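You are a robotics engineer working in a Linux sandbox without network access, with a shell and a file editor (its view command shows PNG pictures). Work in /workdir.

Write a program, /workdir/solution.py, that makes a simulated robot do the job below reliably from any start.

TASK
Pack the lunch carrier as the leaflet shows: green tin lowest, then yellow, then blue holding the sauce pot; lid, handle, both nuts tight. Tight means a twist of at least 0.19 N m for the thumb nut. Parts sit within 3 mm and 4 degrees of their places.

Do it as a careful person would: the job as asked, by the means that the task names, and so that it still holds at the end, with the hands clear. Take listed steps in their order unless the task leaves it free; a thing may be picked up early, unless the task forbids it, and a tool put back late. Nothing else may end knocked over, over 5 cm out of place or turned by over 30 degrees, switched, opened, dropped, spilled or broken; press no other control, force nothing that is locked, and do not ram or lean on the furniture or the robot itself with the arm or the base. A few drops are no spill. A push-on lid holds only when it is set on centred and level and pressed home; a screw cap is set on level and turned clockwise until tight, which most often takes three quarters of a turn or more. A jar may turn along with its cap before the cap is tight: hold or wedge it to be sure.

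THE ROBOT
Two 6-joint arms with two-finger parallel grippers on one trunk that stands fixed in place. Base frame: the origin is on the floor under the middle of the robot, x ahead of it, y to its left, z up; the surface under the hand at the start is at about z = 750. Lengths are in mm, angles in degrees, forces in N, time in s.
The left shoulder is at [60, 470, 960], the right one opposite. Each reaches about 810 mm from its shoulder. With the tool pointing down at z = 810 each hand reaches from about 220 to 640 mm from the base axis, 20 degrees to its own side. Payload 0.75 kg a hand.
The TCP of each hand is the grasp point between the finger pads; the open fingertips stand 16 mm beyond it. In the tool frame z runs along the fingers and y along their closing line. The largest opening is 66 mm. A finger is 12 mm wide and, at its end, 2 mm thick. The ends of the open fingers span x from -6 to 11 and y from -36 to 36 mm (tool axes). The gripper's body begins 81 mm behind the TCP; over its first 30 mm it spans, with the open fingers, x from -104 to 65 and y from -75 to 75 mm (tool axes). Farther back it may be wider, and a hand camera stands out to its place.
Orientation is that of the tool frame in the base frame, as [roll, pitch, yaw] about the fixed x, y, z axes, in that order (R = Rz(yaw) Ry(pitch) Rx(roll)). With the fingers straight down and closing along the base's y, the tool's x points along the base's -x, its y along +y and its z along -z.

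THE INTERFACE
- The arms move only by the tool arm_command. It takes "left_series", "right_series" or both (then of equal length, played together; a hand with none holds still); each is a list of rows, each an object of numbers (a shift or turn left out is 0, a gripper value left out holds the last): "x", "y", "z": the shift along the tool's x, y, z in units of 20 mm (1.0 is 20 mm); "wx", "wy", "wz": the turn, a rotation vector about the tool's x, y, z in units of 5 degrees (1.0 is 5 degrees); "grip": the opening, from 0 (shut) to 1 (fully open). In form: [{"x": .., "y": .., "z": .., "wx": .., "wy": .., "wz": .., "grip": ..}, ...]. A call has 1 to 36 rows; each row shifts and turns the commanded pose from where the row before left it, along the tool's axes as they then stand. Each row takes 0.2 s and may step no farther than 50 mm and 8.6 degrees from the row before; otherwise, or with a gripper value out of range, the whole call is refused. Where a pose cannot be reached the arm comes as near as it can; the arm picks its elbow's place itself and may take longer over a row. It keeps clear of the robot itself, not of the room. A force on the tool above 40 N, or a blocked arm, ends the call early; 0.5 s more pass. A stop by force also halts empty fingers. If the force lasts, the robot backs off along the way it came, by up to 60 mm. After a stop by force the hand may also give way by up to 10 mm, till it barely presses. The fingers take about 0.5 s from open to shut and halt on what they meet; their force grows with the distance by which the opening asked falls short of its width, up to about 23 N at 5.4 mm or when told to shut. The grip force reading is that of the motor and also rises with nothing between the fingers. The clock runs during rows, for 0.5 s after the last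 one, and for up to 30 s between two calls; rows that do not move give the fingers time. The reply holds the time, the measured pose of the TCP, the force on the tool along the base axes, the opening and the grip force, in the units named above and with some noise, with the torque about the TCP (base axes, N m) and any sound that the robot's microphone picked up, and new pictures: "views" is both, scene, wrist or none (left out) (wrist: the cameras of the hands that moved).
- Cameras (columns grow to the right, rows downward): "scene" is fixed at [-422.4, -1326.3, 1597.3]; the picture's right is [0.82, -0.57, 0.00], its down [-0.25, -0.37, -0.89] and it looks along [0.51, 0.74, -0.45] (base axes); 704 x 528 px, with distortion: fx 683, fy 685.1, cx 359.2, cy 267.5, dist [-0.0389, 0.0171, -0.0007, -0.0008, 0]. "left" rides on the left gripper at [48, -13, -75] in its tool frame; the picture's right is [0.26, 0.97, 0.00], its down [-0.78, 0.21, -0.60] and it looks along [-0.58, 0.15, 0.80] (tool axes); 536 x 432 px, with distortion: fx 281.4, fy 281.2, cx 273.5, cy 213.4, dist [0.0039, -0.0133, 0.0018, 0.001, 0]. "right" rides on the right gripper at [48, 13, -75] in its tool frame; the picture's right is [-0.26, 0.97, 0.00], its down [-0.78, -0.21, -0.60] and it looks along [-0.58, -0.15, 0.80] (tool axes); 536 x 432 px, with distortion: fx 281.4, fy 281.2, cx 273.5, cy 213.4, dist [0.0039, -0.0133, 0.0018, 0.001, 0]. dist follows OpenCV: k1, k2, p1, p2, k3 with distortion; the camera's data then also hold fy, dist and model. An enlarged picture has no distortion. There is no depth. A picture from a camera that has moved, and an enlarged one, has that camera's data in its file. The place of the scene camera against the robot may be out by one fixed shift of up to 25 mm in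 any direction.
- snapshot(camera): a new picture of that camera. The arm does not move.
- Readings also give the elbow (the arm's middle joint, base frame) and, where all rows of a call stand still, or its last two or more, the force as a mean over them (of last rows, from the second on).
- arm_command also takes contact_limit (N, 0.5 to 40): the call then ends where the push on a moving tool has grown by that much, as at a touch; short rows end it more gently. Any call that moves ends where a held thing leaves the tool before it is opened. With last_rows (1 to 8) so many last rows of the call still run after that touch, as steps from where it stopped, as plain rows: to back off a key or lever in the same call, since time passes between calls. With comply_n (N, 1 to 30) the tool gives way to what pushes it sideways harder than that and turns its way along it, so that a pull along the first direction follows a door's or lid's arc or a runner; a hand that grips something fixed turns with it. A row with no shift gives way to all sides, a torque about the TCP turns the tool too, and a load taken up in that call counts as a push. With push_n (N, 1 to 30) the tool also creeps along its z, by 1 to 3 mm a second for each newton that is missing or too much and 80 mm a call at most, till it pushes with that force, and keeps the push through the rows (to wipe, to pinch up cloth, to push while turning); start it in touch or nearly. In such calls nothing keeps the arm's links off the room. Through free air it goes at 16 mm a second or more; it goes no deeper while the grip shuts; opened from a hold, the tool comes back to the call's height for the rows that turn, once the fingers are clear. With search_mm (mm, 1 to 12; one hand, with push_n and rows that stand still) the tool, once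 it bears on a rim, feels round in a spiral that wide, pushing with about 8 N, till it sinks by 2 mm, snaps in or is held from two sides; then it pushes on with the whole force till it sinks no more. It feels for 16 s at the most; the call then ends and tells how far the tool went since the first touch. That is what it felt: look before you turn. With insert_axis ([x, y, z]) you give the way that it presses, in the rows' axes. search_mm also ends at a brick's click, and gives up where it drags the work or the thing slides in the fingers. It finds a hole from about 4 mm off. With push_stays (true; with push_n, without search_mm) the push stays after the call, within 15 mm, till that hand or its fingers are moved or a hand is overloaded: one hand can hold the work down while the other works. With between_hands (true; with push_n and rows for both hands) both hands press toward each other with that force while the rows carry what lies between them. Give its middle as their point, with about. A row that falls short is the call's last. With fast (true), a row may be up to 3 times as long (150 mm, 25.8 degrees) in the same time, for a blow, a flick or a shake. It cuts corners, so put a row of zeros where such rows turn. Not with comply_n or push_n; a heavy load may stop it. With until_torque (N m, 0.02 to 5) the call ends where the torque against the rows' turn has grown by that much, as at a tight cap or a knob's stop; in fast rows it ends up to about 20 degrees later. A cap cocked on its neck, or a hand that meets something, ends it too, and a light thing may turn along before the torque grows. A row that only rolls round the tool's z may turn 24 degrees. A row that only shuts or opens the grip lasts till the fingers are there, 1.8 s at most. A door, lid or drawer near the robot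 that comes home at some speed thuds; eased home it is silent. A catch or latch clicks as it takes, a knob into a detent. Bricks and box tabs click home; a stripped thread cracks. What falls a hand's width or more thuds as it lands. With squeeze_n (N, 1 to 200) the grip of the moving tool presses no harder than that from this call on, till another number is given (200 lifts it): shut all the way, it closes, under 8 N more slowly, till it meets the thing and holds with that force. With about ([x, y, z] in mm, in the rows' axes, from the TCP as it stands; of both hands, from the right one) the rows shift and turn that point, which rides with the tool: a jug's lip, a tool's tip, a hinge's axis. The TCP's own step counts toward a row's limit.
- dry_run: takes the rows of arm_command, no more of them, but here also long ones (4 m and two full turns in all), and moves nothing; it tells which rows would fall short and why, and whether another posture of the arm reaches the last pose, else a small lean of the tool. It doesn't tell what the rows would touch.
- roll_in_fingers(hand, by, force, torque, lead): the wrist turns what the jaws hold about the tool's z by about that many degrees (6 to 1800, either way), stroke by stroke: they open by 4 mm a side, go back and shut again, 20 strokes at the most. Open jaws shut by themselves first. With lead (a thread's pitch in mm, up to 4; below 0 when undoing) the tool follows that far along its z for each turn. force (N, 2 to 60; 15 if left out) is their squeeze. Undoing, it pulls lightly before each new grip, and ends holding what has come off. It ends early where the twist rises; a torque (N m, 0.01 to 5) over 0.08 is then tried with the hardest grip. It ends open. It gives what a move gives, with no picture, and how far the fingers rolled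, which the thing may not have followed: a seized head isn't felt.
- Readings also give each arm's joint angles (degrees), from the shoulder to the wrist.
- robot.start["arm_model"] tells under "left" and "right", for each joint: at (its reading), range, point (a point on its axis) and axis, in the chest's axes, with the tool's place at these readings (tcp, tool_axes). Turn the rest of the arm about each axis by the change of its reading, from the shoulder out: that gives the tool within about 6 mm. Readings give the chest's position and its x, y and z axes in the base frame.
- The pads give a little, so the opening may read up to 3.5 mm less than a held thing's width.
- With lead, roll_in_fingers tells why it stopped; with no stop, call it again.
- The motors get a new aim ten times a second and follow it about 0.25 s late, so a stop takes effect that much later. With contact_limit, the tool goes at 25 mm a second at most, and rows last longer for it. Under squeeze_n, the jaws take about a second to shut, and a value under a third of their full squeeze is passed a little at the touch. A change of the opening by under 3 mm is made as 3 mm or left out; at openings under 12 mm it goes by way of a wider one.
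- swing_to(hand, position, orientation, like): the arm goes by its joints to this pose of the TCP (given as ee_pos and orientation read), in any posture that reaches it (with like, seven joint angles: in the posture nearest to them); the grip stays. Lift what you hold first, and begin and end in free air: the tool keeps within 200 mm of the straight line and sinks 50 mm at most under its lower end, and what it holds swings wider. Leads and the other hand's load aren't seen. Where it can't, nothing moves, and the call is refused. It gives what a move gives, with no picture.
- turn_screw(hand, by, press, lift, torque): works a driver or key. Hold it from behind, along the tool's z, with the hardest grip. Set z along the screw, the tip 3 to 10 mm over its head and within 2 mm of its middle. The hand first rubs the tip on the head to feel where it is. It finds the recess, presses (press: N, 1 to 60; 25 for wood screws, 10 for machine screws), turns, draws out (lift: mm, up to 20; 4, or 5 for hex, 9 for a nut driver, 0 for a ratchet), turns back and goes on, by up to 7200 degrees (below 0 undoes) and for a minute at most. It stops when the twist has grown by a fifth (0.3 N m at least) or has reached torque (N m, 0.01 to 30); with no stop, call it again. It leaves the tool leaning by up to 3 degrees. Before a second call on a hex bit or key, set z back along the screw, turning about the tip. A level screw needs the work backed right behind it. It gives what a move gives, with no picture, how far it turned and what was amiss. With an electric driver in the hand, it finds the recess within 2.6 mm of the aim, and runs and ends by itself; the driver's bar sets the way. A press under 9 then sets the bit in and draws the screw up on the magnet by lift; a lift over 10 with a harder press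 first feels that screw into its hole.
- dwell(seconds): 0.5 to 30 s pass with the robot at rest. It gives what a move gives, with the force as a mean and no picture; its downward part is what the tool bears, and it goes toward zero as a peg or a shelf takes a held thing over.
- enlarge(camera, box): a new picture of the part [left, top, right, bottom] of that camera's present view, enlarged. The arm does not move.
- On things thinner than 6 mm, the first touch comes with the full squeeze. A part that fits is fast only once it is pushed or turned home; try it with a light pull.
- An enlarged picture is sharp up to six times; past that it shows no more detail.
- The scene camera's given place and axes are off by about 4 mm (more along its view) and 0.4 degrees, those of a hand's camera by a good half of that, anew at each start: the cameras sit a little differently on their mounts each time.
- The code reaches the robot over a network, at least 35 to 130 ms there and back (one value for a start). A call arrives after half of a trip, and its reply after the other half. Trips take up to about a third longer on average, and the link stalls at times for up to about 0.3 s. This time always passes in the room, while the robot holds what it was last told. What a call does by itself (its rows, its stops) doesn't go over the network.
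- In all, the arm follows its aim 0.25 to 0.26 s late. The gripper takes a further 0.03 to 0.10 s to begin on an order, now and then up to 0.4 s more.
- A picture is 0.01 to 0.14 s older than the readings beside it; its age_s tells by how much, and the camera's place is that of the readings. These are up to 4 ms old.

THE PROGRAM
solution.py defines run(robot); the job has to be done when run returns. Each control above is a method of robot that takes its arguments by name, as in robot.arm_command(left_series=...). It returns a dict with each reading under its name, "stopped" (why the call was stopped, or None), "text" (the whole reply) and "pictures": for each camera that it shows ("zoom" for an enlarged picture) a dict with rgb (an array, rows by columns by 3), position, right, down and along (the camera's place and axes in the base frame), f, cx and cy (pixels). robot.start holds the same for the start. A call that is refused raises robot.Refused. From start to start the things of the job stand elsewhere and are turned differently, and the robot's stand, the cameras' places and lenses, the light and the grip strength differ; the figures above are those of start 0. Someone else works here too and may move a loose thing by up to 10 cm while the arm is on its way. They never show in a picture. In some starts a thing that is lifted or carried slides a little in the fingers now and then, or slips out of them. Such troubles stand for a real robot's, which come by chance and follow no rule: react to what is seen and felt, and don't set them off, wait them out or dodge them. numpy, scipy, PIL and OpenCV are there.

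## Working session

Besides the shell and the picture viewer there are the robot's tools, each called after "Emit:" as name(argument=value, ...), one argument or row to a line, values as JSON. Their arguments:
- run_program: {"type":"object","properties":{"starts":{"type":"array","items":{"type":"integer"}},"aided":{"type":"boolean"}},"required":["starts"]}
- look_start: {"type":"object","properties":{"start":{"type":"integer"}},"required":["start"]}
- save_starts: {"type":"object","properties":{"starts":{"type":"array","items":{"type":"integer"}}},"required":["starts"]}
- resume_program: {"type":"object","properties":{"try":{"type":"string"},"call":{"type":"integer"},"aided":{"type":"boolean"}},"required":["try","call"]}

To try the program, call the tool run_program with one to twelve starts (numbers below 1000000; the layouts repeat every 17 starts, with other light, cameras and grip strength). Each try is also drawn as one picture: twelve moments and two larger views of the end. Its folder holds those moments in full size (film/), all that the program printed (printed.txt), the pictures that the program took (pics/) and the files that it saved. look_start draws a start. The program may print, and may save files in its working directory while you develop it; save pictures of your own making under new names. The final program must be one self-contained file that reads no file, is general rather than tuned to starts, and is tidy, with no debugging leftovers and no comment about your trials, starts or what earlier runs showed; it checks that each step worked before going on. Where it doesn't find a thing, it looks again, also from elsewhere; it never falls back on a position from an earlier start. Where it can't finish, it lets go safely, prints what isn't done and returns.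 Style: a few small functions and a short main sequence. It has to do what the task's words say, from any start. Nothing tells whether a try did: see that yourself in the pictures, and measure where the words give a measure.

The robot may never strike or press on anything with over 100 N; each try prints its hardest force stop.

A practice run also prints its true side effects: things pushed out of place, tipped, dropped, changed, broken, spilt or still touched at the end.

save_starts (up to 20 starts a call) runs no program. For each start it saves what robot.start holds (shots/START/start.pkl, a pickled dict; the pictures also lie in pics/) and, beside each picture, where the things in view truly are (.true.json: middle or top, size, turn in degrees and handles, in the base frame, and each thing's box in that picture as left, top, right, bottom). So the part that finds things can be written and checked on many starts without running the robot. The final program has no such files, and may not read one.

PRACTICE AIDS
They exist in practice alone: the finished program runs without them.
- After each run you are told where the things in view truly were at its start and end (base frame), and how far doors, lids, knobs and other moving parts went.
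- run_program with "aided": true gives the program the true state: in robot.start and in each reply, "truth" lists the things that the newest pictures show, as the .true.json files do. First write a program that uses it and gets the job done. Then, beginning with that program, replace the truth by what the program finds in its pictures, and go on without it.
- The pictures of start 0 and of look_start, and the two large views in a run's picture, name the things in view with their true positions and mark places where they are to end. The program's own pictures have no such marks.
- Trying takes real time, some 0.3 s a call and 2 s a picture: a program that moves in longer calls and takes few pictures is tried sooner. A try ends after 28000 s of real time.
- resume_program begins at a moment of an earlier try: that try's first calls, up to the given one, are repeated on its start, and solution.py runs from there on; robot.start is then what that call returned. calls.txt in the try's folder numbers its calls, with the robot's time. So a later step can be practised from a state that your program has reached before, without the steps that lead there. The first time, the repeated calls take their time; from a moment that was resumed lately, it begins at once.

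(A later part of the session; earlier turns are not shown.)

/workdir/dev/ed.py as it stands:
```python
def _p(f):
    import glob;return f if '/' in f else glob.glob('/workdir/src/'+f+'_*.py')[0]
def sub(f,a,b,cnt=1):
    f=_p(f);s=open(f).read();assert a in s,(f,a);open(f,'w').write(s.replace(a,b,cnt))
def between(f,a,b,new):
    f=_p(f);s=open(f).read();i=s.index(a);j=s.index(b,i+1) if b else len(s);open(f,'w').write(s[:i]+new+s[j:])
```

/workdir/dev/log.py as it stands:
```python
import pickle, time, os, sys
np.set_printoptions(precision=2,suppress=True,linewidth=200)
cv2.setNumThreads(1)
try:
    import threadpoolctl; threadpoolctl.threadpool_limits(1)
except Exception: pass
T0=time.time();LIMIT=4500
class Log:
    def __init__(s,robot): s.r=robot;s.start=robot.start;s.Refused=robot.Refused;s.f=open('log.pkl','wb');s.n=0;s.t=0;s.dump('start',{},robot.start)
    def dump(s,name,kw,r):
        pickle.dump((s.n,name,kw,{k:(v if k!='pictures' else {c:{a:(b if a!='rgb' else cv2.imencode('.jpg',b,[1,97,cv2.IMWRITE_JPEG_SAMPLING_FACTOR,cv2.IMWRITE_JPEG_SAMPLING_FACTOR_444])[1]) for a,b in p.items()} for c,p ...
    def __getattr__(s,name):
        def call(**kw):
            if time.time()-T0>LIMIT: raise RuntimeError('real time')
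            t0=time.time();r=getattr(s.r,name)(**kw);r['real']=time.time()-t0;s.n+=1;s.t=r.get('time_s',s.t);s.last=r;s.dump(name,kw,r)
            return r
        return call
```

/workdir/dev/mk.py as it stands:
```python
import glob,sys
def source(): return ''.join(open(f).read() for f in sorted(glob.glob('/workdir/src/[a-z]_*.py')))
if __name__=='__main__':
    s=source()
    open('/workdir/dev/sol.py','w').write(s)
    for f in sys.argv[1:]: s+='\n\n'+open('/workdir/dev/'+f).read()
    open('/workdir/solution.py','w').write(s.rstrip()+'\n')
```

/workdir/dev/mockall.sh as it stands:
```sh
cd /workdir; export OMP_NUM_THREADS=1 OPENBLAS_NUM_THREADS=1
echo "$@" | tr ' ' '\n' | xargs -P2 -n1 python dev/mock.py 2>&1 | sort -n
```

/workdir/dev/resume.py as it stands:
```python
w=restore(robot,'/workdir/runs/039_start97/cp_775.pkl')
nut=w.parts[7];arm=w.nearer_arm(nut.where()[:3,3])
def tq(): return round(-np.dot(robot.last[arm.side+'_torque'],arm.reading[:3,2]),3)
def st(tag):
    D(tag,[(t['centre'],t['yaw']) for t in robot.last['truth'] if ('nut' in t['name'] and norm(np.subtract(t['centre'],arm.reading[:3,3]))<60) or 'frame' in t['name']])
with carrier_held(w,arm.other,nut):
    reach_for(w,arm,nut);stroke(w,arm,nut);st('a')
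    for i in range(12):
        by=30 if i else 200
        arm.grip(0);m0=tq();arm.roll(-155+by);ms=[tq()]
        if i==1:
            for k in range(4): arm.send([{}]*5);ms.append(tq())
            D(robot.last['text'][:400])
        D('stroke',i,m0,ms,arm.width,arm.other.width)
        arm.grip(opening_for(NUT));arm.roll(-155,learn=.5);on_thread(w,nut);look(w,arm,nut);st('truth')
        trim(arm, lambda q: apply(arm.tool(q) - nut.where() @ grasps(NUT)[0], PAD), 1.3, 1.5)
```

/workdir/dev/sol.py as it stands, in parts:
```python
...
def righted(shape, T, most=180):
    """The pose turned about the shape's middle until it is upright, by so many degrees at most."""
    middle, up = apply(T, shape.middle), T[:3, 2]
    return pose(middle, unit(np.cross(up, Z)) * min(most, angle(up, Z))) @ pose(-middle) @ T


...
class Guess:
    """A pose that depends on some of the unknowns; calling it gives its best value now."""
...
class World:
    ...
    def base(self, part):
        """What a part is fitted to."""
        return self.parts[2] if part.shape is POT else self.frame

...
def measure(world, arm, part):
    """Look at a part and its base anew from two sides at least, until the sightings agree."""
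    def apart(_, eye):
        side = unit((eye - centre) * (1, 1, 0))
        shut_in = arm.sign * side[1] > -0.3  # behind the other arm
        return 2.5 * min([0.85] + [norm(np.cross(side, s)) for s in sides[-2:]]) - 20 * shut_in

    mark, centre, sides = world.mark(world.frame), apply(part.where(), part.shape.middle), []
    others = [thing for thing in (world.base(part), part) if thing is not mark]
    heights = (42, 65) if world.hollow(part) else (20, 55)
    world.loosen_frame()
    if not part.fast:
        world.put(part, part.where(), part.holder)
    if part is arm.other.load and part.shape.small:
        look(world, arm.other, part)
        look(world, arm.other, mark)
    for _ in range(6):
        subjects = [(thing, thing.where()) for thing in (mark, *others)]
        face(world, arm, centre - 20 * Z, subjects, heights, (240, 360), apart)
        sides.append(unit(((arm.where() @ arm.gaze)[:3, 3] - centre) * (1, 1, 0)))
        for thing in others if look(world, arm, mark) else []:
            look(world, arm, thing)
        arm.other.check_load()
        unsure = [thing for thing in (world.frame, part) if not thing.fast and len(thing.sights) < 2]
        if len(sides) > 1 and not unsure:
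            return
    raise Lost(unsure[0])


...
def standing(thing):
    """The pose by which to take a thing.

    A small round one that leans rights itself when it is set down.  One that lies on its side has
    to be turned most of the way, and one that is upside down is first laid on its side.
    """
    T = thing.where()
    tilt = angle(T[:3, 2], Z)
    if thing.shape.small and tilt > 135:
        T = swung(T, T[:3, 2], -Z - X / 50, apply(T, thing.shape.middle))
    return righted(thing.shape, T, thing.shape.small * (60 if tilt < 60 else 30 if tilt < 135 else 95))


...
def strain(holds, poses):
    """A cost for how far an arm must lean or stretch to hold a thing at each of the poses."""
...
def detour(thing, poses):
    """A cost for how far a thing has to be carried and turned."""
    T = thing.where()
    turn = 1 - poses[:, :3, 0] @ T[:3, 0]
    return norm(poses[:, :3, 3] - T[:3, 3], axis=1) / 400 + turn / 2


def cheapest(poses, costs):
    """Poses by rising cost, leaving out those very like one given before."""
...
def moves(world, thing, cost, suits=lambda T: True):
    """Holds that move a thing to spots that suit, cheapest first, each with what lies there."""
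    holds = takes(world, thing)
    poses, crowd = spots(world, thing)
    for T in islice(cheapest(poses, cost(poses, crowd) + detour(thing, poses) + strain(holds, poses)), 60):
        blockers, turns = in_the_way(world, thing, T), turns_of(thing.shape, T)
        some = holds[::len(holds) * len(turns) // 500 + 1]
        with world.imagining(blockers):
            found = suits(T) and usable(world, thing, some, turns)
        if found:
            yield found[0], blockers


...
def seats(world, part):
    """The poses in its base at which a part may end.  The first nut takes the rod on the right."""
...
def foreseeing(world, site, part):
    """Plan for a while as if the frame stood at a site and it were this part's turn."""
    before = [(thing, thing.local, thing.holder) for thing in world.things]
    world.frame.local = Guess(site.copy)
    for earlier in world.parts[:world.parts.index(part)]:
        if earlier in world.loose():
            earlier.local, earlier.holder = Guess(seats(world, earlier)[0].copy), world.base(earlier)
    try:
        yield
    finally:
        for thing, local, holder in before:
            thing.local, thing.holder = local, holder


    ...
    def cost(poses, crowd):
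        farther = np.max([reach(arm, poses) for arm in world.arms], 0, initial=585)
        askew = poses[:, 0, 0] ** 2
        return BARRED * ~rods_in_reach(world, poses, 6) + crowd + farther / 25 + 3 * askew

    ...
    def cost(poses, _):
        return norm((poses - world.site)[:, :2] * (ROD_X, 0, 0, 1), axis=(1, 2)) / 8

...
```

```bash
cd /workdir && cat > tmp/e5.py <<'EOF'
import sys; sys.path.insert(0,'dev')
from ed import *
sub('g','unsure = [thing for thing in (world.frame, part) if not thing.fast and len(thing.sights) < 2]','unsure = [t for t in (world.frame, part) if not t.fast and len(t.sights) < 2]')
sub('i','''    return righted(thing.shape, T, thing.shape.small * (60 if tilt < 60 else 30 if tilt < 135 else 95))
''','''    most = 60 if tilt < 60 else 30 if tilt < 135 else 95
    return righted(thing.shape, T, most * thing.shape.small)
''')
sub('i','''    for T in islice(cheapest(poses, cost(poses, crowd) + detour(thing, poses) + strain(holds, poses)), 60):
''','''    costs = cost(poses, crowd) + detour(thing, poses) + strain(holds, poses)
    for T in islice(cheapest(poses, costs), 60):
''')
sub('k','''            earlier.local, earlier.holder = Guess(seats(world, earlier)[0].copy), world.base(earlier)
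''','''            earlier.local = Guess(seats(world, earlier)[0].copy)
            earlier.holder = world.base(earlier)
''')
EOF
python tmp/e5.py; python dev/mk.py; time sh dev/mockall.sh 0 1 2 3 4 5 6 7 8 9 10 11 12 13 14 15 16 2>&1 | cut -c1-200
```

```text
0 14 handle:r0>(529,-215,-60) nut:r15>(393,25,-30) nut:l0>(457,201,0) frame:r15>(417,-7,-90) GREEN:l15 YELLOW:r0 BLUE:l15 SAUCE:l15 LID:r0 HANDLE:r30 NUT:r0 NUT:l0 hold:r44 hold:l45 | 61s
1 14 handle:r0>(557,-261,-105) nut:r0>(401,-34,-151) nut:l15>(404,141,179) frame:r15>(425,-2,-91) GREEN:l15 YELLOW:r0 BLUE:l15 SAUCE:l15 LID:r0 HANDLE:r30 NUT:r0 NUT:l0 hold:r45 hold:l44 | 52s
2 15 handle:l15>(421,174,-104) nut:r15>(400,30,-89) nut:l0>(476,271,-89) frame:l30>(425,-1,-89) GREEN:l15 YELLOW:r0 BLUE:l15 SAUCE:l15 LID:r0 HANDLE:l30 nut:r15>(556,-222,91) NUT:r0 NUT:l0 hold:r45 ho
3 12 frame:l0>(369,18,90) GREEN:l0 YELLOW:r0 BLUE:l0 SAUCE:l0 LID:r0 HANDLE:l30 NUT:r0 nut:r15>(257,-30,150) NUT:l0 hold:r45 hold:l44 | 62s
4 17 handle:r0>(546,-364,-104) handle:r0>(546,-428,-120) yellow:r0>(530,-300,165) frame:r15>(474,-156,-75) green:l30>(522,-12,-90) GREEN:r15 YELLOW:r0 blue:l30>(514,-28,-30) BLUE:r44 SAUCE:r30 LID:r30
5 13 handle:l0>(307,326,-90) nut:l15>(355,310,-120) frame:l0>(323,54,-104) GREEN:l0 YELLOW:r0 BLUE:l0 SAUCE:l0 LID:r0 HANDLE:l0 NUT:r0 NUT:l0 hold:r60 hold:l44 | 67s
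6 17 handle:r0>(600,-350,-120) yellow:r0>(496,-334,-120) frame:r15>(480,-174,-75) green:l30>(504,-30,-75) GREEN:r44 YELLOW:r0 blue:l30>(504,-30,105) BLUE:r15 sauce:r44>(456,-270,180) SAUCE:r15 LID:r0 
7 13 frame:l15>(429,-3,-90) GREEN:l15 YELLOW:r0 BLUE:l15 sauce:l0>(357,221,180) SAUCE:l15 LID:r0 HANDLE:r33 NUT:r0 nut:r30>(357,125,90) NUT:l0 hold:r45 hold:l44 | 61s
8 15 handle:l15>(447,192,-104) nut:r15>(407,-32,-60) nut:l15>(415,272,-60) frame:l30>(431,0,-90) GREEN:l15 YELLOW:r15 BLUE:l15 SAUCE:l15 LID:r0 HANDLE:l30 nut:r15>(551,-240,150) NUT:r0 NUT:l0 hold:r45
9 13 handle:r0>(435,-288,-104) frame:r0>(379,-16,-90) GREEN:l15 YELLOW:r0 BLUE:l0 SAUCE:l15 LID:r0 HANDLE:r15 NUT:r0 nut:r15>(307,112,60) NUT:l0 hold:r45 hold:l44 | 55s
10 14 handle:l0>(360,338,-91) yellow:r0>(375,-157,-76) frame:l0>(402,1,-91) GREEN:l15 YELLOW:r0 BLUE:l0 SAUCE:l15 LID:r0 HANDLE:l15 NUT:r0 nut:l0>(348,130,-31) NUT:l0 hold:r44 hold:l45 | 52s
11 14 handle:l0>(389,178,-120) nut:r0>(357,2,0) nut:l15>(445,162,0) frame:l0>(381,34,-104) GREEN:l0 YELLOW:r15 BLUE:l0 SAUCE:l0 LID:r0 HANDLE:l15 NUT:r0 NUT:l0 hold:r60 hold:l44 | 63s
12 15 handle:l0>(407,244,-90) yellow:r0>(495,-124,-90) frame:l15>(431,4,-90) GREEN:l15 YELLOW:r15 BLUE:l15 SAUCE:l15 LID:r0 HANDLE:l30 nut:r30>(463,-156,-60) NUT:r0 nut:l15>(423,148,-30) NUT:l0 hold:r
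13 14 handle:l0>(323,110,-104) frame:r0>(379,-18,-90) GREEN:l15 YELLOW:r0 BLUE:l0 sauce:l0>(307,222,150) SAUCE:l15 LID:r0 HANDLE:l15 NUT:r0 nut:r15>(307,110,-90) NUT:l0 hold:r44 hold:l45 | 64s
14 15 handle:l0>(444,194,-76) nut:r30>(396,-252,119) nut:r0>(400,-28,149) nut:l15>(477,274,179) frame:l15>(425,19,-105) GREEN:l0 YELLOW:r15 BLUE:l0 SAUCE:l15 LID:r0 HANDLE:l30 NUT:r0 NUT:l0 hold:r44 h
15 14 handle:r0>(493,-276,-60) green:l0>(509,92,-90) frame:r0>(421,-4,-90) GREEN:l15 YELLOW:r0 BLUE:l15 SAUCE:l15 LID:r0 HANDLE:r30 NUT:r0 nut:l30>(357,124,29) NUT:l0 hold:r44 hold:l45 | 54s
16 13 handle:l0>(469,210,-166) frame:r0>(425,3,-91) GREEN:l15 YELLOW:r15 BLUE:l0 SAUCE:l15 LID:r0 HANDLE:l30 NUT:r0 nut:l44>(499,129,-31) NUT:l0 hold:r45 hold:l44 | 50s
real	9m12.961s
user	17m25.217s
sys	0m3.939s
```

```bash
cd /workdir && python dev/mk.py log.py dbg.py && df -h . | tail -1
```

```text
/dev/vda        252G  9.2G   72G  12% /
```

Emit:
run_program(
  starts=[101,102,103,104,105,106,107,108,109,110,111,112],
  aided=true,
)

```text
start 101: the program ran to its end; ended at 2041 s after 995 calls; force stops 0; side effects: lc tin yellow is still touched; lc nut is still touched; picture: runs/043_start101/film.png
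truly, at the start (base frame, mm): carrier frame middle [523.0, -95.0, 839.0], turned -91.0 degrees; green food tin middle [571.0, 140.0, 779.0], turned 178.0 degrees; yellow food tin middle [440.0, -279.0, 779.0], turned -91.0 degrees; blue food tin middle [500.0, 321.0, 779.0], turned 9.0 degrees; red sauce pot middle [400.0, 142.0, 769.0], turned 92.0 degrees; carrier lid middle [546.0, -487.0, 768.0], turned 174.0 degrees; carrier handle middle [455.0, 53.0, 781.0], turned -174.0 degrees; thumb nut middle [584.0, 45.0, 765.0], turned -5.0 degrees; thumb nut middle [428.0, -406.0, 765.0], turned 150.0 degrees; long bamboo board middle [488.0, -94.0, 754.0], turned -91.0 degrees; lunch leaflet middle [713.0, -85.0, 874.0], turned -90.0 degrees; rice crumb middle [662.0, -276.0, 753.0], turned -90.0 degrees
truly, at the end (base frame, mm): carrier frame middle [440.0, 7.0, 839.0], turned -98.0 degrees; green food tin middle [441.0, 6.0, 786.0], turned -98.0 degrees; yellow food tin middle [440.0, 8.0, 824.0], turned -98.0 degrees; blue food tin middle [440.0, 7.0, 862.0], turned -98.0 degrees; red sauce pot middle [440.0, 8.0, 865.0], turned 54.0 degrees; carrier lid middle [440.0, 8.0, 889.0], turned -97.0 degrees; carrier handle middle [439.0, 7.0, 922.0], turned -97.0 degrees; thumb nut middle [449.0, 75.0, 913.0], turned 11.0 degrees; thumb nut middle [431.0, -60.0, 914.0], turned 110.0 degrees; long bamboo board middle [489.0, -95.0, 754.0], turned -91.0 degrees; lunch leaflet middle [713.0, -85.0, 874.0], turned -90.0 degrees; rice crumb middle [662.0, -276.0, 753.0], turned -90.0 degrees; dish rag middle [769.0, 214.0, 753.0], its own corners [[670.0, 320.0, 754.0], [752.0, 72.0, 754.0], [862.0, 109.0, 755.0], [784.0, 354.0, 753.0]], 99% lying open; rice crumb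 middle [690.0, -252.0, 753.0], turned -20.0 degrees; rice crumb middle [722.0, -264.0, 753.0], turned -170.0 degrees; flower mug middle [884.0, 64.0, 798.0], turned 73.0 degrees
the left arm stopped: stopped in row 17 (left hand): the held thing left the tool; the commanded pose is now the measured one
the nut does not get tight
T: raise RuntimeError('real time')
                             ^^^^^^^^^^^^^^^^^^^^^^^^^^^^^^^
RuntimeError: real time

start 102: the program ran to its end; ended at 1446 s after 610 calls; force stops 0; side effects: none; picture: runs/043_start102/film.png
truly, at the start (base frame, mm): carrier frame middle [516.0, -39.0, 839.0], turned -90.0 degrees; green food tin middle [522.0, 146.0, 779.0], turned -90.0 degrees; yellow food tin middle [436.0, -224.0, 779.0], turned -90.0 degrees; blue food tin middle [496.0, 359.0, 779.0], turned 138.0 degrees; red sauce pot middle [416.0, 168.0, 769.0], turned 19.0 degrees; carrier lid middle [525.0, -369.0, 768.0], turned -90.0 degrees; carrier handle middle [406.0, -33.0, 781.0], turned -90.0 degrees; thumb nut middle [438.0, -371.0, 765.0], turned -126.0 degrees; thumb nut middle [598.0, -217.0, 760.0], turned -46.0 degrees; long bamboo board middle [481.0, -39.0, 754.0], turned -90.0 degrees; lunch leaflet middle [705.0, -29.0, 874.0], turned -88.0 degrees
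truly, at the end (base frame, mm): carrier frame middle [411.0, -8.0, 839.0], turned -88.0 degrees; green food tin middle [412.0, -9.0, 786.0], turned -88.0 degrees; yellow food tin middle [412.0, -7.0, 824.0], turned -88.0 degrees; blue food tin middle [412.0, -8.0, 862.0], turned 93.0 degrees; red sauce pot middle [411.0, -9.0, 865.0], turned -1.0 degrees; carrier lid middle [410.0, -8.0, 889.0], turned -88.0 degrees; carrier handle middle [410.0, -7.0, 922.0], turned -87.0 degrees; thumb nut middle [413.0, -76.0, 915.0], turned -29.0 degrees; thumb nut middle [390.0, -151.0, 765.0], turned -9.0 degrees
lost the blue tin
no way to bring the nut to the frame
no way to bring the nut to the frame
no way to bring the nut to the frame
no way to bring the nut to the frame
no way to bring the nut to the frame
no way to bring the nut to the frame
no way to bring the nut to the frame
Not done: screw on the second nut; tighten the second nut; tighten the first nut

start 103: the program ran to its end; ended at 2292 s after 1101 calls; force stops 0; side effects: lc tin yellow is still touched; lc nut is still touched; picture: runs/043_start103/film.png
truly, at the start (base frame, mm): carrier frame middle [524.0, -37.0, 839.0], turned -91.0 degrees; green food tin middle [532.0, 148.0, 779.0], turned -91.0 degrees; yellow food tin middle [441.0, -220.0, 779.0], turned -91.0 degrees; blue food tin middle [478.0, 376.0, 779.0], turned -18.0 degrees; red sauce pot middle [440.0, 192.0, 769.0], turned 41.0 degrees; carrier lid middle [482.0, -414.0, 768.0], turned 27.0 degrees; carrier handle middle [414.0, -30.0, 781.0], turned -91.0 degrees; thumb nut middle [526.0, -189.0, 765.0], turned -109.0 degrees; thumb nut middle [374.0, -116.0, 762.0], turned -153.0 degrees; long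 bamboo board middle [489.0, -36.0, 754.0], turned -91.0 degrees; lunch leaflet middle [713.0, -35.0, 874.0], turned -90.0 degrees
truly, at the end (base frame, mm): carrier frame middle [422.0, -124.0, 839.0], turned -81.0 degrees; green food tin middle [423.0, -125.0, 786.0], turned -81.0 degrees; yellow food tin middle [423.0, -125.0, 824.0], turned -82.0 degrees; blue food tin middle [423.0, -125.0, 862.0], turned -81.0 degrees; red sauce pot middle [424.0, -124.0, 865.0], turned 20.0 degrees; carrier lid middle [423.0, -124.0, 888.0], turned 99.0 degrees; carrier handle middle [421.0, -123.0, 921.0], turned -81.0 degrees; thumb nut middle [433.0, -191.0, 914.0], turned 116.0 degrees; thumb nut middle [412.0, -57.0, 913.0], turned -164.0 degrees; long bamboo board middle [490.0, -36.0, 754.0], turned -91.0 degrees; lunch leaflet middle [713.0, -35.0, 874.0], turned -90.0 degrees; dirty spoon middle [830.0, -311.0, 766.0], turned 0.0 degrees; swirl plate middle [810.0, -342.0, 761.0], turned -90.0 degrees
no clear way for the left arm
no clear way for the left arm
no clear way for the left arm
T: raise RuntimeError('real time')
                             ^^^^^^^^^^^^^^^^^^^^^^^^^^^^^^^
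RuntimeError: real time

start 104: the program ran to its end; ended at 1919 s after 936 calls; force stops 0; side effects: none; picture: runs/043_start104/film.png
truly, at the start (base frame, mm): carrier frame middle [524.0, 1.0, 839.0], turned -89.0 degrees; green food tin middle [525.0, 186.0, 779.0], turned -89.0 degrees; yellow food tin middle [440.0, -205.0, 779.0], turned 7.0 degrees; blue food tin middle [412.0, 387.0, 779.0], turned 69.0 degrees; red sauce pot middle [378.0, 225.0, 769.0], turned 74.0 degrees; carrier lid middle [558.0, -360.0, 768.0], turned -14.0 degrees; carrier handle middle [414.0, 4.0, 781.0], turned -89.0 degrees; thumb nut middle [562.0, -133.0, 765.0], turned -89.0 degrees; thumb nut middle [594.0, -212.0, 765.0], turned 96.0 degrees; long bamboo board middle [489.0, 0.0, 754.0], turned -89.0 degrees; lunch leaflet middle [713.0, 15.0, 874.0], turned -90.0 degrees
truly, at the end (base frame, mm): carrier frame middle [434.0, 4.0, 839.0], turned -88.0 degrees; green food tin middle [434.0, 4.0, 787.0], turned -88.0 degrees; yellow food tin middle [434.0, 5.0, 824.0], turned -88.0 degrees; blue food tin middle [434.0, 5.0, 862.0], turned -88.0 degrees; red sauce pot middle [434.0, 5.0, 865.0], turned 45.0 degrees; carrier lid middle [433.0, 5.0, 889.0], turned 92.0 degrees; carrier handle middle [433.0, 4.0, 922.0], turned -88.0 degrees; thumb nut middle [431.0, 72.0, 914.0], turned -111.0 degrees; thumb nut middle [436.0, -63.0, 914.0], turned -32.0 degrees
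the handle has moved

start 105: the program ran to its end; ended at 1662 s after 757 calls; force stops 0; side effects: none; picture: runs/043_start105/film.png
truly, at the start (base frame, mm): carrier frame middle [371.0, 60.0, 839.0], turned 96.0 degrees; green food tin middle [385.0, 235.0, 779.0], turned -90.0 degrees; yellow food tin middle [300.0, -135.0, 779.0], turned -90.0 degrees; blue food tin middle [288.0, 473.0, 779.0], turned -115.0 degrees; red sauce pot middle [267.0, 243.0, 769.0], turned 136.0 degrees; carrier lid middle [296.0, -319.0, 768.0], turned 97.0 degrees; carrier handle middle [270.0, 55.0, 781.0], turned -90.0 degrees; thumb nut middle [400.0, -99.0, 765.0], turned -132.0 degrees; thumb nut middle [415.0, -145.0, 765.0], turned -90.0 degrees; rice crumb middle [500.0, -148.0, 753.0], turned 50.0 degrees; rice crumb middle [512.0, -126.0, 753.0], turned -90.0 degrees; rice crumb middle [507.0, -82.0, 753.0], turned 120.0 degrees; rice crumb middle [540.0, -102.0, 753.0], turned -20.0 degrees; rice crumb middle [572.0, -114.0, 753.0], turned -170.0 degrees; long bamboo board middle [345.0, 50.0, 754.0], turned -90.0 degrees; lunch leaflet middle [563.0, 65.0, 874.0], turned -90.0 degrees
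truly, at the end (base frame, mm): carrier frame middle [381.0, 14.0, 839.0], turned 88.0 degrees; green food tin middle [381.0, 13.0, 787.0], turned -91.0 degrees; yellow food tin middle [382.0, 15.0, 824.0], turned -92.0 degrees; blue food tin middle [382.0, 14.0, 862.0], turned 88.0 degrees; red sauce pot middle [383.0, 13.0, 865.0], turned 109.0 degrees; carrier lid middle [382.0, 14.0, 889.0], turned 88.0 degrees; carrier handle middle [381.0, 14.0, 922.0], turned -92.0 degrees; thumb nut middle [383.0, 82.0, 914.0], turned -114.0 degrees; thumb nut middle [379.0, -54.0, 914.0], turned 175.0 degrees; pitcher lid middle [753.0, -430.0, 985.0], turned -170.0 degrees; dish rag middle [619.0, 364.0, 753.0], its own corners [[520.0, 470.0, 754.0], [602.0, 222.0, 754.0], [712.0, 259.0, 755.0], [634.0, 504.0, 753.0]], 99% lying open; amber pitcher middle [729.0, -434.0, 860.0], turned -170.0 degrees
lost the sauce pot

start 106: the program ran to its end; ended at 2193 s after 1052 calls; force stops 0; side effects: lc tin blue is still touched; picture: runs/043_start106/film.png
truly, at the start (base frame, mm): carrier frame middle [573.0, -91.0, 839.0], turned -90.0 degrees; green food tin middle [577.0, 94.0, 779.0], turned -90.0 degrees; yellow food tin middle [492.0, -253.0, 779.0], turned -178.0 degrees; blue food tin middle [501.0, 286.0, 779.0], turned -59.0 degrees; red sauce pot middle [462.0, 78.0, 769.0], turned -90.0 degrees; carrier lid middle [654.0, -418.0, 767.0], turned -89.0 degrees; carrier handle middle [440.0, -36.0, 781.0], turned -95.0 degrees; thumb nut middle [464.0, -356.0, 765.0], turned 83.0 degrees; thumb nut middle [641.0, -287.0, 765.0], turned 4.0 degrees; long bamboo board middle [538.0, -92.0, 754.0], turned -90.0 degrees; lunch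 leaflet middle [763.0, -85.0, 874.0], turned -90.0 degrees
truly, at the end (base frame, mm): carrier frame middle [474.0, -160.0, 839.0], turned -78.0 degrees; green food tin middle [475.0, -160.0, 786.0], turned -78.0 degrees; yellow food tin middle [474.0, -161.0, 824.0], turned 102.0 degrees; blue food tin middle [474.0, -161.0, 862.0], turned -78.0 degrees; red sauce pot middle [474.0, -160.0, 865.0], turned -102.0 degrees; carrier lid middle [474.0, -160.0, 889.0], turned -78.0 degrees; carrier handle middle [474.0, -160.0, 922.0], turned -78.0 degrees; thumb nut middle [488.0, -226.0, 914.0], turned 140.0 degrees; thumb nut middle [460.0, -93.0, 913.0], turned 24.0 degrees; long bamboo board middle [539.0, -92.0, 754.0], turned -90.0 degrees; lunch leaflet middle [763.0, -85.0, 874.0], turned -90.0 degrees; dirty spoon middle [880.0, -361.0, 766.0], turned 1.0 degrees; swirl plate middle [860.0, -392.0, 761.0], turned -90.0 degrees
lost the sauce pot
the nut does not get tight
T: raise RuntimeError('real time')
                             ^^^^^^^^^^^^^^^^^^^^^^^^^^^^^^^
RuntimeError: real time

start 107: the program ran to its end; ended at 1927 s after 869 calls; force stops 0; side effects: none; picture: runs/043_start107/film.png
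truly, at the start (base frame, mm): carrier frame middle [422.0, 71.0, 839.0], turned -90.0 degrees; green food tin middle [426.0, 256.0, 779.0], turned -90.0 degrees; yellow food tin middle [309.0, -196.0, 779.0], turned 93.0 degrees; blue food tin middle [361.0, 490.0, 779.0], turned -166.0 degrees; red sauce pot middle [325.0, 210.0, 769.0], turned -100.0 degrees; carrier lid middle [471.0, -248.0, 768.0], turned 124.0 degrees; carrier handle middle [312.0, 75.0, 781.0], turned -90.0 degrees; thumb nut middle [409.0, -75.0, 765.0], turned -35.0 degrees; thumb nut middle [356.0, -39.0, 765.0], turned -61.0 degrees; lunch leaflet middle [613.0, 115.0, 874.0], turned -90.0 degrees; long bamboo board middle [387.0, 70.0, 754.0], turned -90.0 degrees; rice crumb middle [550.0, -98.0, 753.0], turned 50.0 degrees; rice crumb middle [562.0, -76.0, 753.0], turned -90.0 degrees; rice crumb middle [557.0, -32.0, 753.0], turned 120.0 degrees; rice crumb middle [590.0, -52.0, 753.0], turned -20.0 degrees; dish rag middle [669.0, 414.0, 753.0], its own corners [[570.0, 520.0, 754.0], [652.0, 272.0, 754.0], [762.0, 309.0, 755.0], [684.0, 554.0, 753.0]], 99% lying open
truly, at the end (base frame, mm): carrier frame middle [305.0, 54.0, 839.0], turned -105.0 degrees; green food tin middle [306.0, 52.0, 787.0], turned -105.0 degrees; yellow food tin middle [306.0, 54.0, 824.0], turned 75.0 degrees; blue food tin middle [305.0, 53.0, 862.0], turned 75.0 degrees; carrier lid middle [305.0, 54.0, 889.0], turned 75.0 degrees; carrier handle middle [305.0, 53.0, 922.0], turned -105.0 degrees; thumb nut middle [288.0, -12.0, 914.0], turned 116.0 degrees; thumb nut middle [323.0, 119.0, 914.0], turned 66.0 degrees; pitcher lid middle [803.0, -380.0, 985.0], turned -170.0 degrees; dish rag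 middle [669.0, 414.0, 753.0], its own corners [[570.0, 520.0, 754.0], [652.0, 272.0, 754.0], [762.0, 309.0, 755.0], [684.0, 554.0, 753.0]], 99% lying open
lost the frame
the right hand finds no place to look from

start 108: the program ran to its end; ended at 2185 s after 1031 calls; force stops 0; side effects: lc tin blue is still touched; picture: runs/043_start108/film.png
truly, at the start (base frame, mm): carrier frame middle [579.0, -110.0, 839.0], turned -90.0 degrees; green food tin middle [523.0, 96.0, 779.0], turned -88.0 degrees; yellow food tin middle [500.0, -295.0, 779.0], turned -90.0 degrees; blue food tin middle [566.0, 287.0, 779.0], turned 73.0 degrees; red sauce pot middle [428.0, 57.0, 767.0], turned -173.0 degrees; carrier lid middle [505.0, -485.0, 768.0], turned 166.0 degrees; carrier handle middle [447.0, -106.0, 781.0], turned -94.0 degrees; thumb nut middle [635.0, -220.0, 765.0], turned -71.0 degrees; thumb nut middle [583.0, -282.0, 765.0], turned -97.0 degrees; long bamboo board middle [544.0, -110.0, 754.0], turned -90.0 degrees
truly, at the end (base frame, mm): carrier frame middle [489.0, -185.0, 839.0], turned -78.0 degrees; green food tin middle [489.0, -185.0, 786.0], turned -78.0 degrees; yellow food tin middle [489.0, -186.0, 824.0], turned 102.0 degrees; blue food tin middle [489.0, -186.0, 862.0], turned 102.0 degrees; red sauce pot middle [490.0, -185.0, 865.0], turned 107.0 degrees; carrier lid middle [489.0, -186.0, 889.0], turned 102.0 degrees; carrier handle middle [488.0, -186.0, 922.0], turned -78.0 degrees; thumb nut middle [475.0, -119.0, 913.0], turned -109.0 degrees; thumb nut middle [503.0, -252.0, 914.0], turned 135.0 degrees; long bamboo board middle [545.0, -111.0, 754.0], turned -90.0 degrees; lunch leaflet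 middle [763.0, -85.0, 874.0], turned -90.0 degrees; swirl plate middle [860.0, -392.0, 761.0], turned -90.0 degrees
lost the green tin
the nut does not get tight
T: raise RuntimeError('real time')
                             ^^^^^^^^^^^^^^^^^^^^^^^^^^^^^^^
RuntimeError: real time

start 109: the program ran to its end; ended at 2055 s after 1011 calls; force stops 0; side effects: lc tin yellow is still touched; picture: runs/043_start109/film.png
truly, at the start (base frame, mm): carrier frame middle [480.0, -3.0, 839.0], turned -90.0 degrees; green food tin middle [483.0, 183.0, 779.0], turned -90.0 degrees; yellow food tin middle [400.0, -163.0, 779.0], turned -174.0 degrees; blue food tin middle [361.0, 383.0, 779.0], turned 117.0 degrees; red sauce pot middle [327.0, 215.0, 767.0], turned 178.0 degrees; carrier lid middle [492.0, -332.0, 768.0], turned -90.0 degrees; carrier handle middle [345.0, 50.0, 781.0], turned 78.0 degrees; thumb nut middle [553.0, -191.0, 765.0], turned 48.0 degrees; thumb nut middle [382.0, -306.0, 765.0], turned 143.0 degrees; long bamboo board middle [445.0, -3.0, 754.0], turned -90.0 degrees; lunch leaflet middle [663.0, 15.0, 874.0], turned -90.0 degrees
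truly, at the end (base frame, mm): carrier frame middle [429.0, -6.0, 839.0], turned -103.0 degrees; green food tin middle [429.0, -7.0, 786.0], turned -103.0 degrees; yellow food tin middle [429.0, -5.0, 824.0], turned 78.0 degrees; blue food tin middle [429.0, -7.0, 862.0], turned 78.0 degrees; red sauce pot middle [429.0, -6.0, 865.0], turned 134.0 degrees; carrier lid middle [429.0, -6.0, 889.0], turned -102.0 degrees; carrier handle middle [429.0, -6.0, 922.0], turned 78.0 degrees; thumb nut middle [444.0, 60.0, 913.0], turned -51.0 degrees; thumb nut middle [414.0, -73.0, 914.0], turned 99.0 degrees; long bamboo board middle [446.0, -3.0, 754.0], turned -90.0 degrees; lunch leaflet middle [663.0, 15.0, 874.0], turned -90.0 degrees; dish rag middle [719.0, 314.0, 753.0], its own corners [[620.0, 420.0, 754.0], [702.0, 172.0, 754.0], [812.0, 209.0, 755.0], [734.0, 454.0, 753.0]], 99% lying open; flower mug middle [834.0, 164.0, 798.0], turned 73.0 degrees; plastic tumbler middle [867.0, 76.0, 805.0], turned -90.0 degrees; dirty spoon middle [780.0, -261.0, 766.0], turned 0.0 degrees; blue pattern bowl middle [828.0, -115.0, 776.0], turned -90.0 degrees
the nut does not get tight
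T: raise RuntimeError('real time')
                             ^^^^^^^^^^^^^^^^^^^^^^^^^^^^^^^
RuntimeError: real time

start 110: the program ran to its end; ended at 1969 s after 941 calls; force stops 0; side effects: none; picture: runs/043_start110/film.png
truly, at the start (base frame, mm): carrier frame middle [530.0, 0.0, 839.0], turned -90.0 degrees; green food tin middle [535.0, 185.0, 779.0], turned -90.0 degrees; yellow food tin middle [437.0, -173.0, 779.0], turned -155.0 degrees; blue food tin middle [531.0, 354.0, 779.0], turned 158.0 degrees; red sauce pot middle [400.0, 222.0, 769.0], turned 35.0 degrees; carrier lid middle [503.0, -376.0, 768.0], turned -8.0 degrees; carrier handle middle [420.0, 5.0, 781.0], turned -90.0 degrees; thumb nut middle [565.0, -135.0, 765.0], turned -90.0 degrees; thumb nut middle [592.0, -217.0, 765.0], turned 162.0 degrees; long bamboo board middle [495.0, 0.0, 754.0], turned -90.0 degrees; rice crumb middle [650.0, -198.0, 753.0], turned 50.0 degrees; rice crumb middle [657.0, -132.0, 753.0], turned 120.0 degrees; rice crumb middle [662.0, -176.0, 753.0], turned -90.0 degrees; lunch leaflet middle [713.0, 15.0, 874.0], turned -90.0 degrees
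truly, at the end (base frame, mm): carrier frame middle [432.0, -107.0, 839.0], turned -83.0 degrees; green food tin middle [433.0, -107.0, 787.0], turned -83.0 degrees; yellow food tin middle [433.0, -108.0, 825.0], turned -83.0 degrees; blue food tin middle [433.0, -107.0, 862.0], turned 97.0 degrees; red sauce pot middle [433.0, -106.0, 865.0], turned 14.0 degrees; carrier lid middle [433.0, -107.0, 889.0], turned -83.0 degrees; carrier handle middle [431.0, -107.0, 922.0], turned -83.0 degrees; thumb nut middle [424.0, -39.0, 914.0], turned -135.0 degrees; thumb nut middle [440.0, -174.0, 914.0], turned 100.0 degrees

start 111: the program ran to its end; ended at 1966 s after 959 calls; force stops 0; side effects: none; picture: runs/043_start111/film.png
truly, at the start (base frame, mm): carrier frame middle [430.0, -64.0, 839.0], turned -90.0 degrees; green food tin middle [435.0, 121.0, 779.0], turned -90.0 degrees; yellow food tin middle [351.0, -249.0, 779.0], turned -90.0 degrees; blue food tin middle [413.0, 310.0, 779.0], turned 33.0 degrees; red sauce pot middle [296.0, 61.0, 769.0], turned 35.0 degrees; carrier lid middle [460.0, -433.0, 768.0], turned 12.0 degrees; carrier handle middle [320.0, -59.0, 781.0], turned -90.0 degrees; thumb nut middle [436.0, -176.0, 765.0], turned -13.0 degrees; thumb nut middle [497.0, -248.0, 765.0], turned -66.0 degrees; long bamboo board middle [395.0, -64.0, 754.0], turned -90.0 degrees; lunch leaflet middle [613.0, -35.0, 874.0], turned -90.0 degrees; rice crumb middle [562.0, -226.0, 753.0], turned -90.0 degrees; dirty spoon middle [730.0, -311.0, 766.0], turned 1.0 degrees; swirl plate middle [710.0, -342.0, 761.0], turned -90.0 degrees; dish rag middle [669.0, 264.0, 753.0], its own corners [[570.0, 370.0, 754.0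], [652.0, 122.0, 754.0], [762.0, 159.0, 755.0], [684.0, 404.0, 753.0]], 99% lying open
truly, at the end (base frame, mm): carrier frame middle [391.0, -18.0, 839.0], turned -90.0 degrees; green food tin middle [391.0, -18.0, 787.0], turned -90.0 degrees; yellow food tin middle [391.0, -17.0, 825.0], turned -90.0 degrees; blue food tin middle [390.0, -18.0, 862.0], turned 90.0 degrees; red sauce pot middle [391.0, -19.0, 865.0], turned 67.0 degrees; carrier lid middle [391.0, -17.0, 889.0], turned 91.0 degrees; carrier handle middle [390.0, -18.0, 922.0], turned -89.0 degrees; thumb nut middle [390.0, 50.0, 914.0], turned 5.0 degrees; thumb nut middle [391.0, -86.0, 914.0], turned -46.0 degrees; rice crumb middle [550.0, -248.0, 753.0], turned 50.0 degrees; pitcher lid middle [803.0, -530.0, 985.0], turned -170.0 degrees; rice crumb middle [562.0, -226.0, 753.0], turned -90.0 degrees
lost the frame
the nut does not get tight

start 112: the program ran to its end; ended at 1957 s after 925 calls; force stops 0; side effects: none; picture: runs/043_start112/film.png
truly, at the start (base frame, mm): carrier frame middle [471.0, 80.0, 839.0], turned -91.0 degrees; green food tin middle [479.0, 265.0, 779.0], turned -91.0 degrees; yellow food tin middle [389.0, -104.0, 779.0], turned -91.0 degrees; blue food tin middle [468.0, 446.0, 779.0], turned -150.0 degrees; red sauce pot middle [367.0, 220.0, 769.0], turned 24.0 degrees; carrier lid middle [453.0, -299.0, 768.0], turned -3.0 degrees; carrier handle middle [362.0, 87.0, 781.0], turned -91.0 degrees; thumb nut middle [492.0, -206.0, 765.0], turned -17.0 degrees; thumb nut middle [323.0, 131.0, 762.0], turned -115.0 degrees; long bamboo board middle [436.0, 81.0, 754.0], turned -91.0 degrees; rice crumb middle [607.0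, -82.0, 753.0], turned 120.0 degrees; rice crumb middle [600.0, -148.0, 753.0], turned 50.0 degrees; rice crumb middle [612.0, -126.0, 753.0], turned -90.0 degrees; lunch leaflet middle [659.0, 69.0, 874.0], turned -89.0 degrees; rice crumb middle [640.0, -102.0, 753.0], turned -20.0 degrees; rice crumb middle [672.0, -114.0, 753.0], turned -170.0 degrees
truly, at the end (base frame, mm): carrier frame middle [394.0, 8.0, 839.0], turned -91.0 degrees; green food tin middle [395.0, 8.0, 787.0], turned -92.0 degrees; yellow food tin middle [395.0, 9.0, 824.0], turned -92.0 degrees; blue food tin middle [395.0, 8.0, 862.0], turned 88.0 degrees; red sauce pot middle [394.0, 8.0, 865.0], turned -8.0 degrees; carrier lid middle [394.0, 9.0, 889.0], turned 88.0 degrees; carrier handle middle [394.0, 8.0, 922.0], turned -91.0 degrees; thumb nut middle [393.0, -60.0, 914.0], turned -100.0 degrees; thumb nut middle [396.0, 76.0, 914.0], turned 45.0 degrees
lost the blue tin
```

```bash
cd /workdir; for s in 101 103 104 105 106 107 108 109 110 111 112; do echo "== $s"; grep -E " stroke|checkpoint (tighten|run_down|RECOVER)" runs/043_start$s/dbg.txt | awk '{ if ($3=="stroke") printf "%s:%s ", $4,$5; else printf "\n  [%s %s] ", $1,$5 }' | tail -n 4; echo; done; cat dev/tight.py
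```

```text
== 101
  [938 RECOVER] 
  [940 tighten] 2460:0.07 2490:0.26 2520:0.25 2550:0.30 2580:0.23 
  [stroke(world, ] 
  [File in] 
== 103
  [924 tighten] 1860:0.06 2078:0.20 2108:0.23 2138:0.25 2168:0.31 2198:0.22 2228:0.38 
  [991 tighten] 1825:0.20 1855:0.22 1885:0.18 1915:0.24 1945:0.19 1975:0.17 2005:0.24 2035:0.23 2065:0.26 2095:0.25 2125:0.24 2155:0.23 2185:0.26 2215:0.19 2245:0.22 2275:0.22 
  [stroke(world, ] 
  [File in] 
== 104
  [625 run_down] 310:0.05 620:0.02 930:0.07 1240:0.05 1550:0.05 
  [728 run_down] 310:0.03 620:0.04 930:0.04 1240:0.05 1550:0.02 
  [775 tighten] 1860:0.05 2170:0.16 2200:0.12 2230:0.19 2260:0.28 2290:0.13 2320:0.28 
  [840 tighten] 1860:0.13 1994:0.20 2024:0.20 2054:0.21 2084:0.48 2114:0.20 2144:0.22 2174:0.22 2204:0.25 2234:0.28 
== 105
  [477 run_down] 310:0.03 620:0.02 930:0.02 1240:0.06 1550:0.04 
  [589 run_down] 310:0.06 620:0.06 930:0.02 1240:0.06 1550:0.04 
  [638 tighten] 1860:0.04 2037:0.20 2067:0.24 2097:0.30 2127:0.15 2157:0.40 
  [698 tighten] 1860:0.21 1890:0.25 1920:0.28 1950:0.27 
== 106
  [1010 RECOVER] 
  [1012 tighten] 2337:0.20 
  [stroke(world, ] 
  [File in] 
== 107
  [598 run_down] 310:0.04 620:0.06 930:0.05 1240:0.03 1550:0.04 
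  [718 run_down] 310:0.01 620:0.07 930:0.10 1240:0.05 1550:0.05 
  [767 tighten] 1860:0.10 2080:0.20 2110:0.22 2140:0.33 2170:0.19 2200:0.31 
  [825 tighten] 1860:0.36 1890:0.26 
== 108
  [979 RECOVER] 
  [981 tighten] 2460:0.23 2490:0.16 2520:0.17 2550:0.14 
  [stroke(world, ] 
  [File in] 
== 109
  [877 RECOVER] 
  [879 tighten] 2410:0.17 2440:0.06 2470:0.11 2500:0.09 2505:0.20 2535:0.07 2565:0.08 2595:0.14 2601:0.20 2631:0.11 2661:0.08 2691:0.08 2696:0.20 2726:0.10 2756:0.07 2786:0.07 2792:0.20 2822:0.14 
  [stroke(world, ] 
  [File in] 
== 110
  [566 run_down] 310:0.07 620:0.02 930:0.00 1240:0.03 1550:0.03 
  [668 run_down] 310:0.09 620:0.04 930:-0.00 1240:0.04 1550:0.04 
  [722 tighten] 1860:0.07 2072:0.20 2102:0.15 2132:0.24 2162:0.07 2192:0.21 2222:0.26 2252:0.24 2282:0.20 2312:0.22 2342:0.27 2372:0.30 
  [831 tighten] 1799:0.20 1829:0.16 1859:0.22 1889:0.25 1919:0.24 1949:0.23 1979:0.22 2009:0.20 2039:0.23 2069:0.24 2099:0.23 2129:0.23 2159:0.27 2189:0.19 2219:0.27 
== 111
  [691 tighten] 1860:0.01 2091:0.20 2121:0.22 2151:0.22 2181:0.25 2211:0.07 2241:0.31 2271:0.27 
  [765 tighten] 1860:0.19 1890:0.18 1920:0.21 1950:0.22 1980:0.24 2010:0.18 2040:0.24 2070:0.27 2100:0.19 2130:0.23 2160:0.24 2190:0.26 2220:0.23 2250:0.22 2280:0.24 2310:0.22 2340:0.25 2370:0.24 2400:0.21 2430:0.27 
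  [903 RECOVER] 
  [905 tighten] 2460:0.17 2490:0.24 2520:0.21 2550:0.22 2580:0.27 
== 112
  [560 run_down] 310:0.03 620:0.05 930:0.02 1240:0.04 1550:0.06 
  [695 run_down] 310:0.05 620:0.05 930:0.05 1240:0.01 1550:0.05 
  [746 tighten] 1860:0.05 2059:0.20 2089:0.21 2119:0.31 2149:0.36 
  [804 tighten] 1860:0.04 2130:0.20 2160:0.27 2190:0.23 2220:0.22 2250:0.22 2280:0.22 2310:0.20 2340:0.24 2370:0.24 2400:0.23 2430:0.25 2460:0.26 2490:0.24 2520:0.22 2550:0.29 
# torque strokes of a run
import pickle,glob,numpy as np,sys
for pat in sys.argv[1:]:
  for d in sorted(glob.glob('/workdir/runs/'+pat.replace(':','_start'))):
    f=open(d+'/log.pkl','rb');prev=None;on=0;print(d[-11:])
    while True:
        try: n,name,kw,r=pickle.load(f)
        except EOFError: break
        if 'until_torque' in kw:
            s='left' if 'left_series' in kw else 'right';o='right' if s=='left' else 'left'
            if r[o+'_gripper_force']>10:
                on=3;print(n,s[0],'turn %.0f'%abs(r[s+'_joint angles'][6]-prev[s+'_joint angles'][6]),'M',prev[s+'_torque'][2],r[s+'_torque'][2],'F',r[s+'_contact_force'],'w',r[s+'_grip_width'],r[s+'_gripper_force'],'other',np.subtract(r[o+'_ee_pos'],prev[o+'_ee_pos']).round(1),r[o+'_grip_width'],str(r['stopped'])[11:17],str(r['stopped'])[30:70]);p=r[s+'_ee_pos']
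        elif name=='enlarge' and prev and max(prev['left_gripper_force'],prev['right_gripper_force'])>10 and min(prev['left_grip_width'],prev['right_grip_width'])<23 and n>600:
            T=r.get('truth') or []
            print('    ',n,[(t['name'][-5:],t['centre'],t['yaw'],t['tilt']) for t in T if 'nut' in t['name'] or 'frame' in t['name']])
        if 'left_ee_pos' in r: prev=r
```

```bash
cd /workdir && cat tmp/e3.py; diff src_038/k_job.py src/k_job.py | sed -n '/stroke/,$p' | head -120
```

```text
import sys; sys.path.insert(0,'dev')
from ed import *
sub('d','''        self.width = reply[self.side + "_grip_width"]
''','''        self.width = reply[self.side + "_grip_width"]
        self.twist = -self.reading[:3, 2] @ reply[self.side + "_torque"]
''')
sub('d','''                self.aim, self.goal = self.reading, self.q
                return''','''                self.aim, self.goal, self.twist = self.reading, self.q, options["until_torque"]
                return''')
sub('f','''        self.turned = 0  # of a nut, down its thread
''','''        self.turned, self.twists = 0, []  # of a nut: its turn so far, and what each stroke took
''')
sub('k','''TORQUE = 0.26  # N m, well over the 0.19 asked for
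''','''SNUG, TIGHT, UTMOST = 0.2, 0.26, 0.42  # N m as read; tight leaves a margin over 0.19 for noise
''')
between('k','''def stroke(''','''    arm.grip(opening_for(NUT))''','''def snug(nut):
    return any(twist > 0.75 * SNUG for twist in nut.twists[-3:])


def tight(nut):
    return sum(twist > TIGHT for twist in nut.twists[-6:]) > 1


def stroke(world, arm, nut):
    """Turn a nut on, note the twist that this takes, and wind back.

    A snug nut gets short strokes, as it rolls out of fingers that slip on it for long.
    """
    lead = DIP * np.degrees(PITCH * STROKE / 360 / reach(arm, nut.where()))
    turn, lead, limit = (30, 0, UTMOST) if snug(nut) else (STROKE, lead, SNUG)
    arm.grip(0)
    if abs(arm.width + 1.5 - GRIP_WIDTH[NUT]) > 2.5:
        raise Trouble("the fingers have missed the nut")
    arm.roll(turn - STROKE / 2, lead, until_torque=limit)
    nut.turned += arm.sign * arm.goal[5] + STROKE / 2
    nut.twists.append(arm.twist)
''')
sub('k',''' 1.3, 1.5)
    return turn
''',''' 1.3, 1.5)
''')
sub('k','''and stroke(world, arm, nut) > STROKE - 5:
        pass''','''and not snug(nut):
        stroke(world, arm, nut)''')
sub('k','''def lug_holds(world, T, spare=SPARE):''','''def lug_holds(world, T, spare, askew=0):''')
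sub('k','''    holds = [Hold(arm, grasp) for grasp in grasps(LID, (45, 60, 75, 88)) if abs(grasp[1, 1]) > 0.9]
''','''    holds = [Hold(arm, pose(grasp[:3, 3], askew * Z) @ pose(-grasp[:3, 3]) @ grasp)
             for grasp in grasps(LID, (45, 60, 75, 88)) if abs(grasp[1, 1]) > 0.9]
''')
sub('k','''    tool = next(lug_holds(world, nut.where()), None)
''','''    tool = next((tool for askew in (0, 7, -7, 14, -14)
                 for tool in lug_holds(world, nut.where(), SPARE, askew)), None)
''')
between('k','''    """Turn a nut until, with''',None,'''    """Turn a nut until two strokes have taken the full twist."""
    arm = world.nearer_arm(nut.where()[:3, 3])
    park(world, arm)
    measure(world, arm.other, world.parts[4])
    with carrier_held(world, arm.other, nut):
        reach_for(world, arm, nut)
        for _ in takewhile(lambda _: not tight(nut), range(20)):
            stroke(world, arm, nut)
        rise(arm)
    if not tight(nut):
        raise Trouble("the nut does not get tight")
    if PITCH * nut.turned / 360 < THREAD - 2.5:
        raise Trouble("the nut has jammed before it is home")
    return True


''')
sub('k','farther / 50 + 3 * askew','farther / 25 + 3 * askew')
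sub('/workdir/dev/mocklib.py',"n.turned+=310;return 310 if n.turned<1600 else 5","n.turned+=310;n.twists.append(.3*(n.turned>1600))")
sub('/workdir/dev/dbg.py',"wrap('send',owner=Arm)","wrap('send',owner=Arm)\nwrap('stroke',None,lambda r,w,a,n:D(' stroke %.0f %.2f'%(n.turned,n.twists[-1])))")
<     """Turn a nut on by one stroke, or until it is tight, and wind back; tells how far it went."""
---
>     """Turn a nut on, note the twist that this takes, and wind back.
> 
>     A snug nut gets short strokes, as it rolls out of fingers that slip on it for long.
>     """
>     lead = DIP * np.degrees(PITCH * STROKE / 360 / reach(arm, nut.where()))
>     turn, lead, limit = (30, 0, UTMOST) if snug(nut) else (STROKE, lead, SNUG)
272,275c294,296
<     lead = DIP * np.degrees(PITCH * STROKE / 360 / reach(arm, nut.where()))
<     arm.roll(STROKE / 2, lead, until_torque=TORQUE)
<     turn = arm.sign * arm.goal[5] + STROKE / 2
<     nut.turned += turn
---
>     arm.roll(turn - STROKE / 2, lead, until_torque=limit)
>     nut.turned += arm.sign * arm.goal[5] + STROKE / 2
>     nut.twists.append(arm.twist)
281d301
<     return turn
289,291c309,312
<     while PITCH * nut.turned / 360 < THREAD - 1.4 and stroke(world, arm, nut) > STROKE - 5:
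<         pass
<     arm.glide(raised(arm.tool(arm.goal), LIFT))
---
>     while PITCH * nut.turned / 360 < THREAD - 1.4 and not snug(nut):
>         stroke(world, arm, nut)
>     rise(arm)
>     look(world, arm, world.mark(world.frame), 25)
295c316,320
< def lug_holds(world, T, spare=SPARE):
---
> def screw_on(world, nut):
>     return fit_part(world, nut) and run_down(world, nut)
> 
> 
> def lug_holds(world, T, spare, askew=0):
298c323,324
<     holds = [Hold(arm, grasp) for grasp in grasps(LID, (45, 60, 75, 88)) if abs(grasp[1, 1]) > 0.9]
---
>     holds = [Hold(arm, pose(grasp[:3, 3], askew * Z) @ pose(-grasp[:3, 3]) @ grasp)
>              for grasp in grasps(LID, (45, 60, 75, 88)) if abs(grasp[1, 1]) > 0.9]
310c336,337
<     tool = next(lug_holds(world, nut.where()), None)
---
>     tool = next((tool for askew in (0, 7, -7, 14, -14)
>                  for tool in lug_holds(world, nut.where(), SPARE, askew)), None)
329c356
<     """Turn a nut until, with a fresh grip, it stops the wrist almost at once."""
---
>     """Turn a nut until two strokes have taken the full twist."""
335,337c362,367
<         tight = any(stroke(world, arm, nut) < 30 for _ in range(5))
<         arm.glide(raised(arm.tool(arm.goal), LIFT))
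<     if tight and PITCH * nut.turned / 360 < THREAD - 2.5:
---
>         for _ in takewhile(lambda _: not tight(nut), range(20)):
>             stroke(world, arm, nut)
>         rise(arm)
>     if not tight(nut):
>         raise Trouble("the nut does not get tight")
>     if PITCH * nut.turned / 360 < THREAD - 2.5:
339c369
<     return tight
---
>     return True
```

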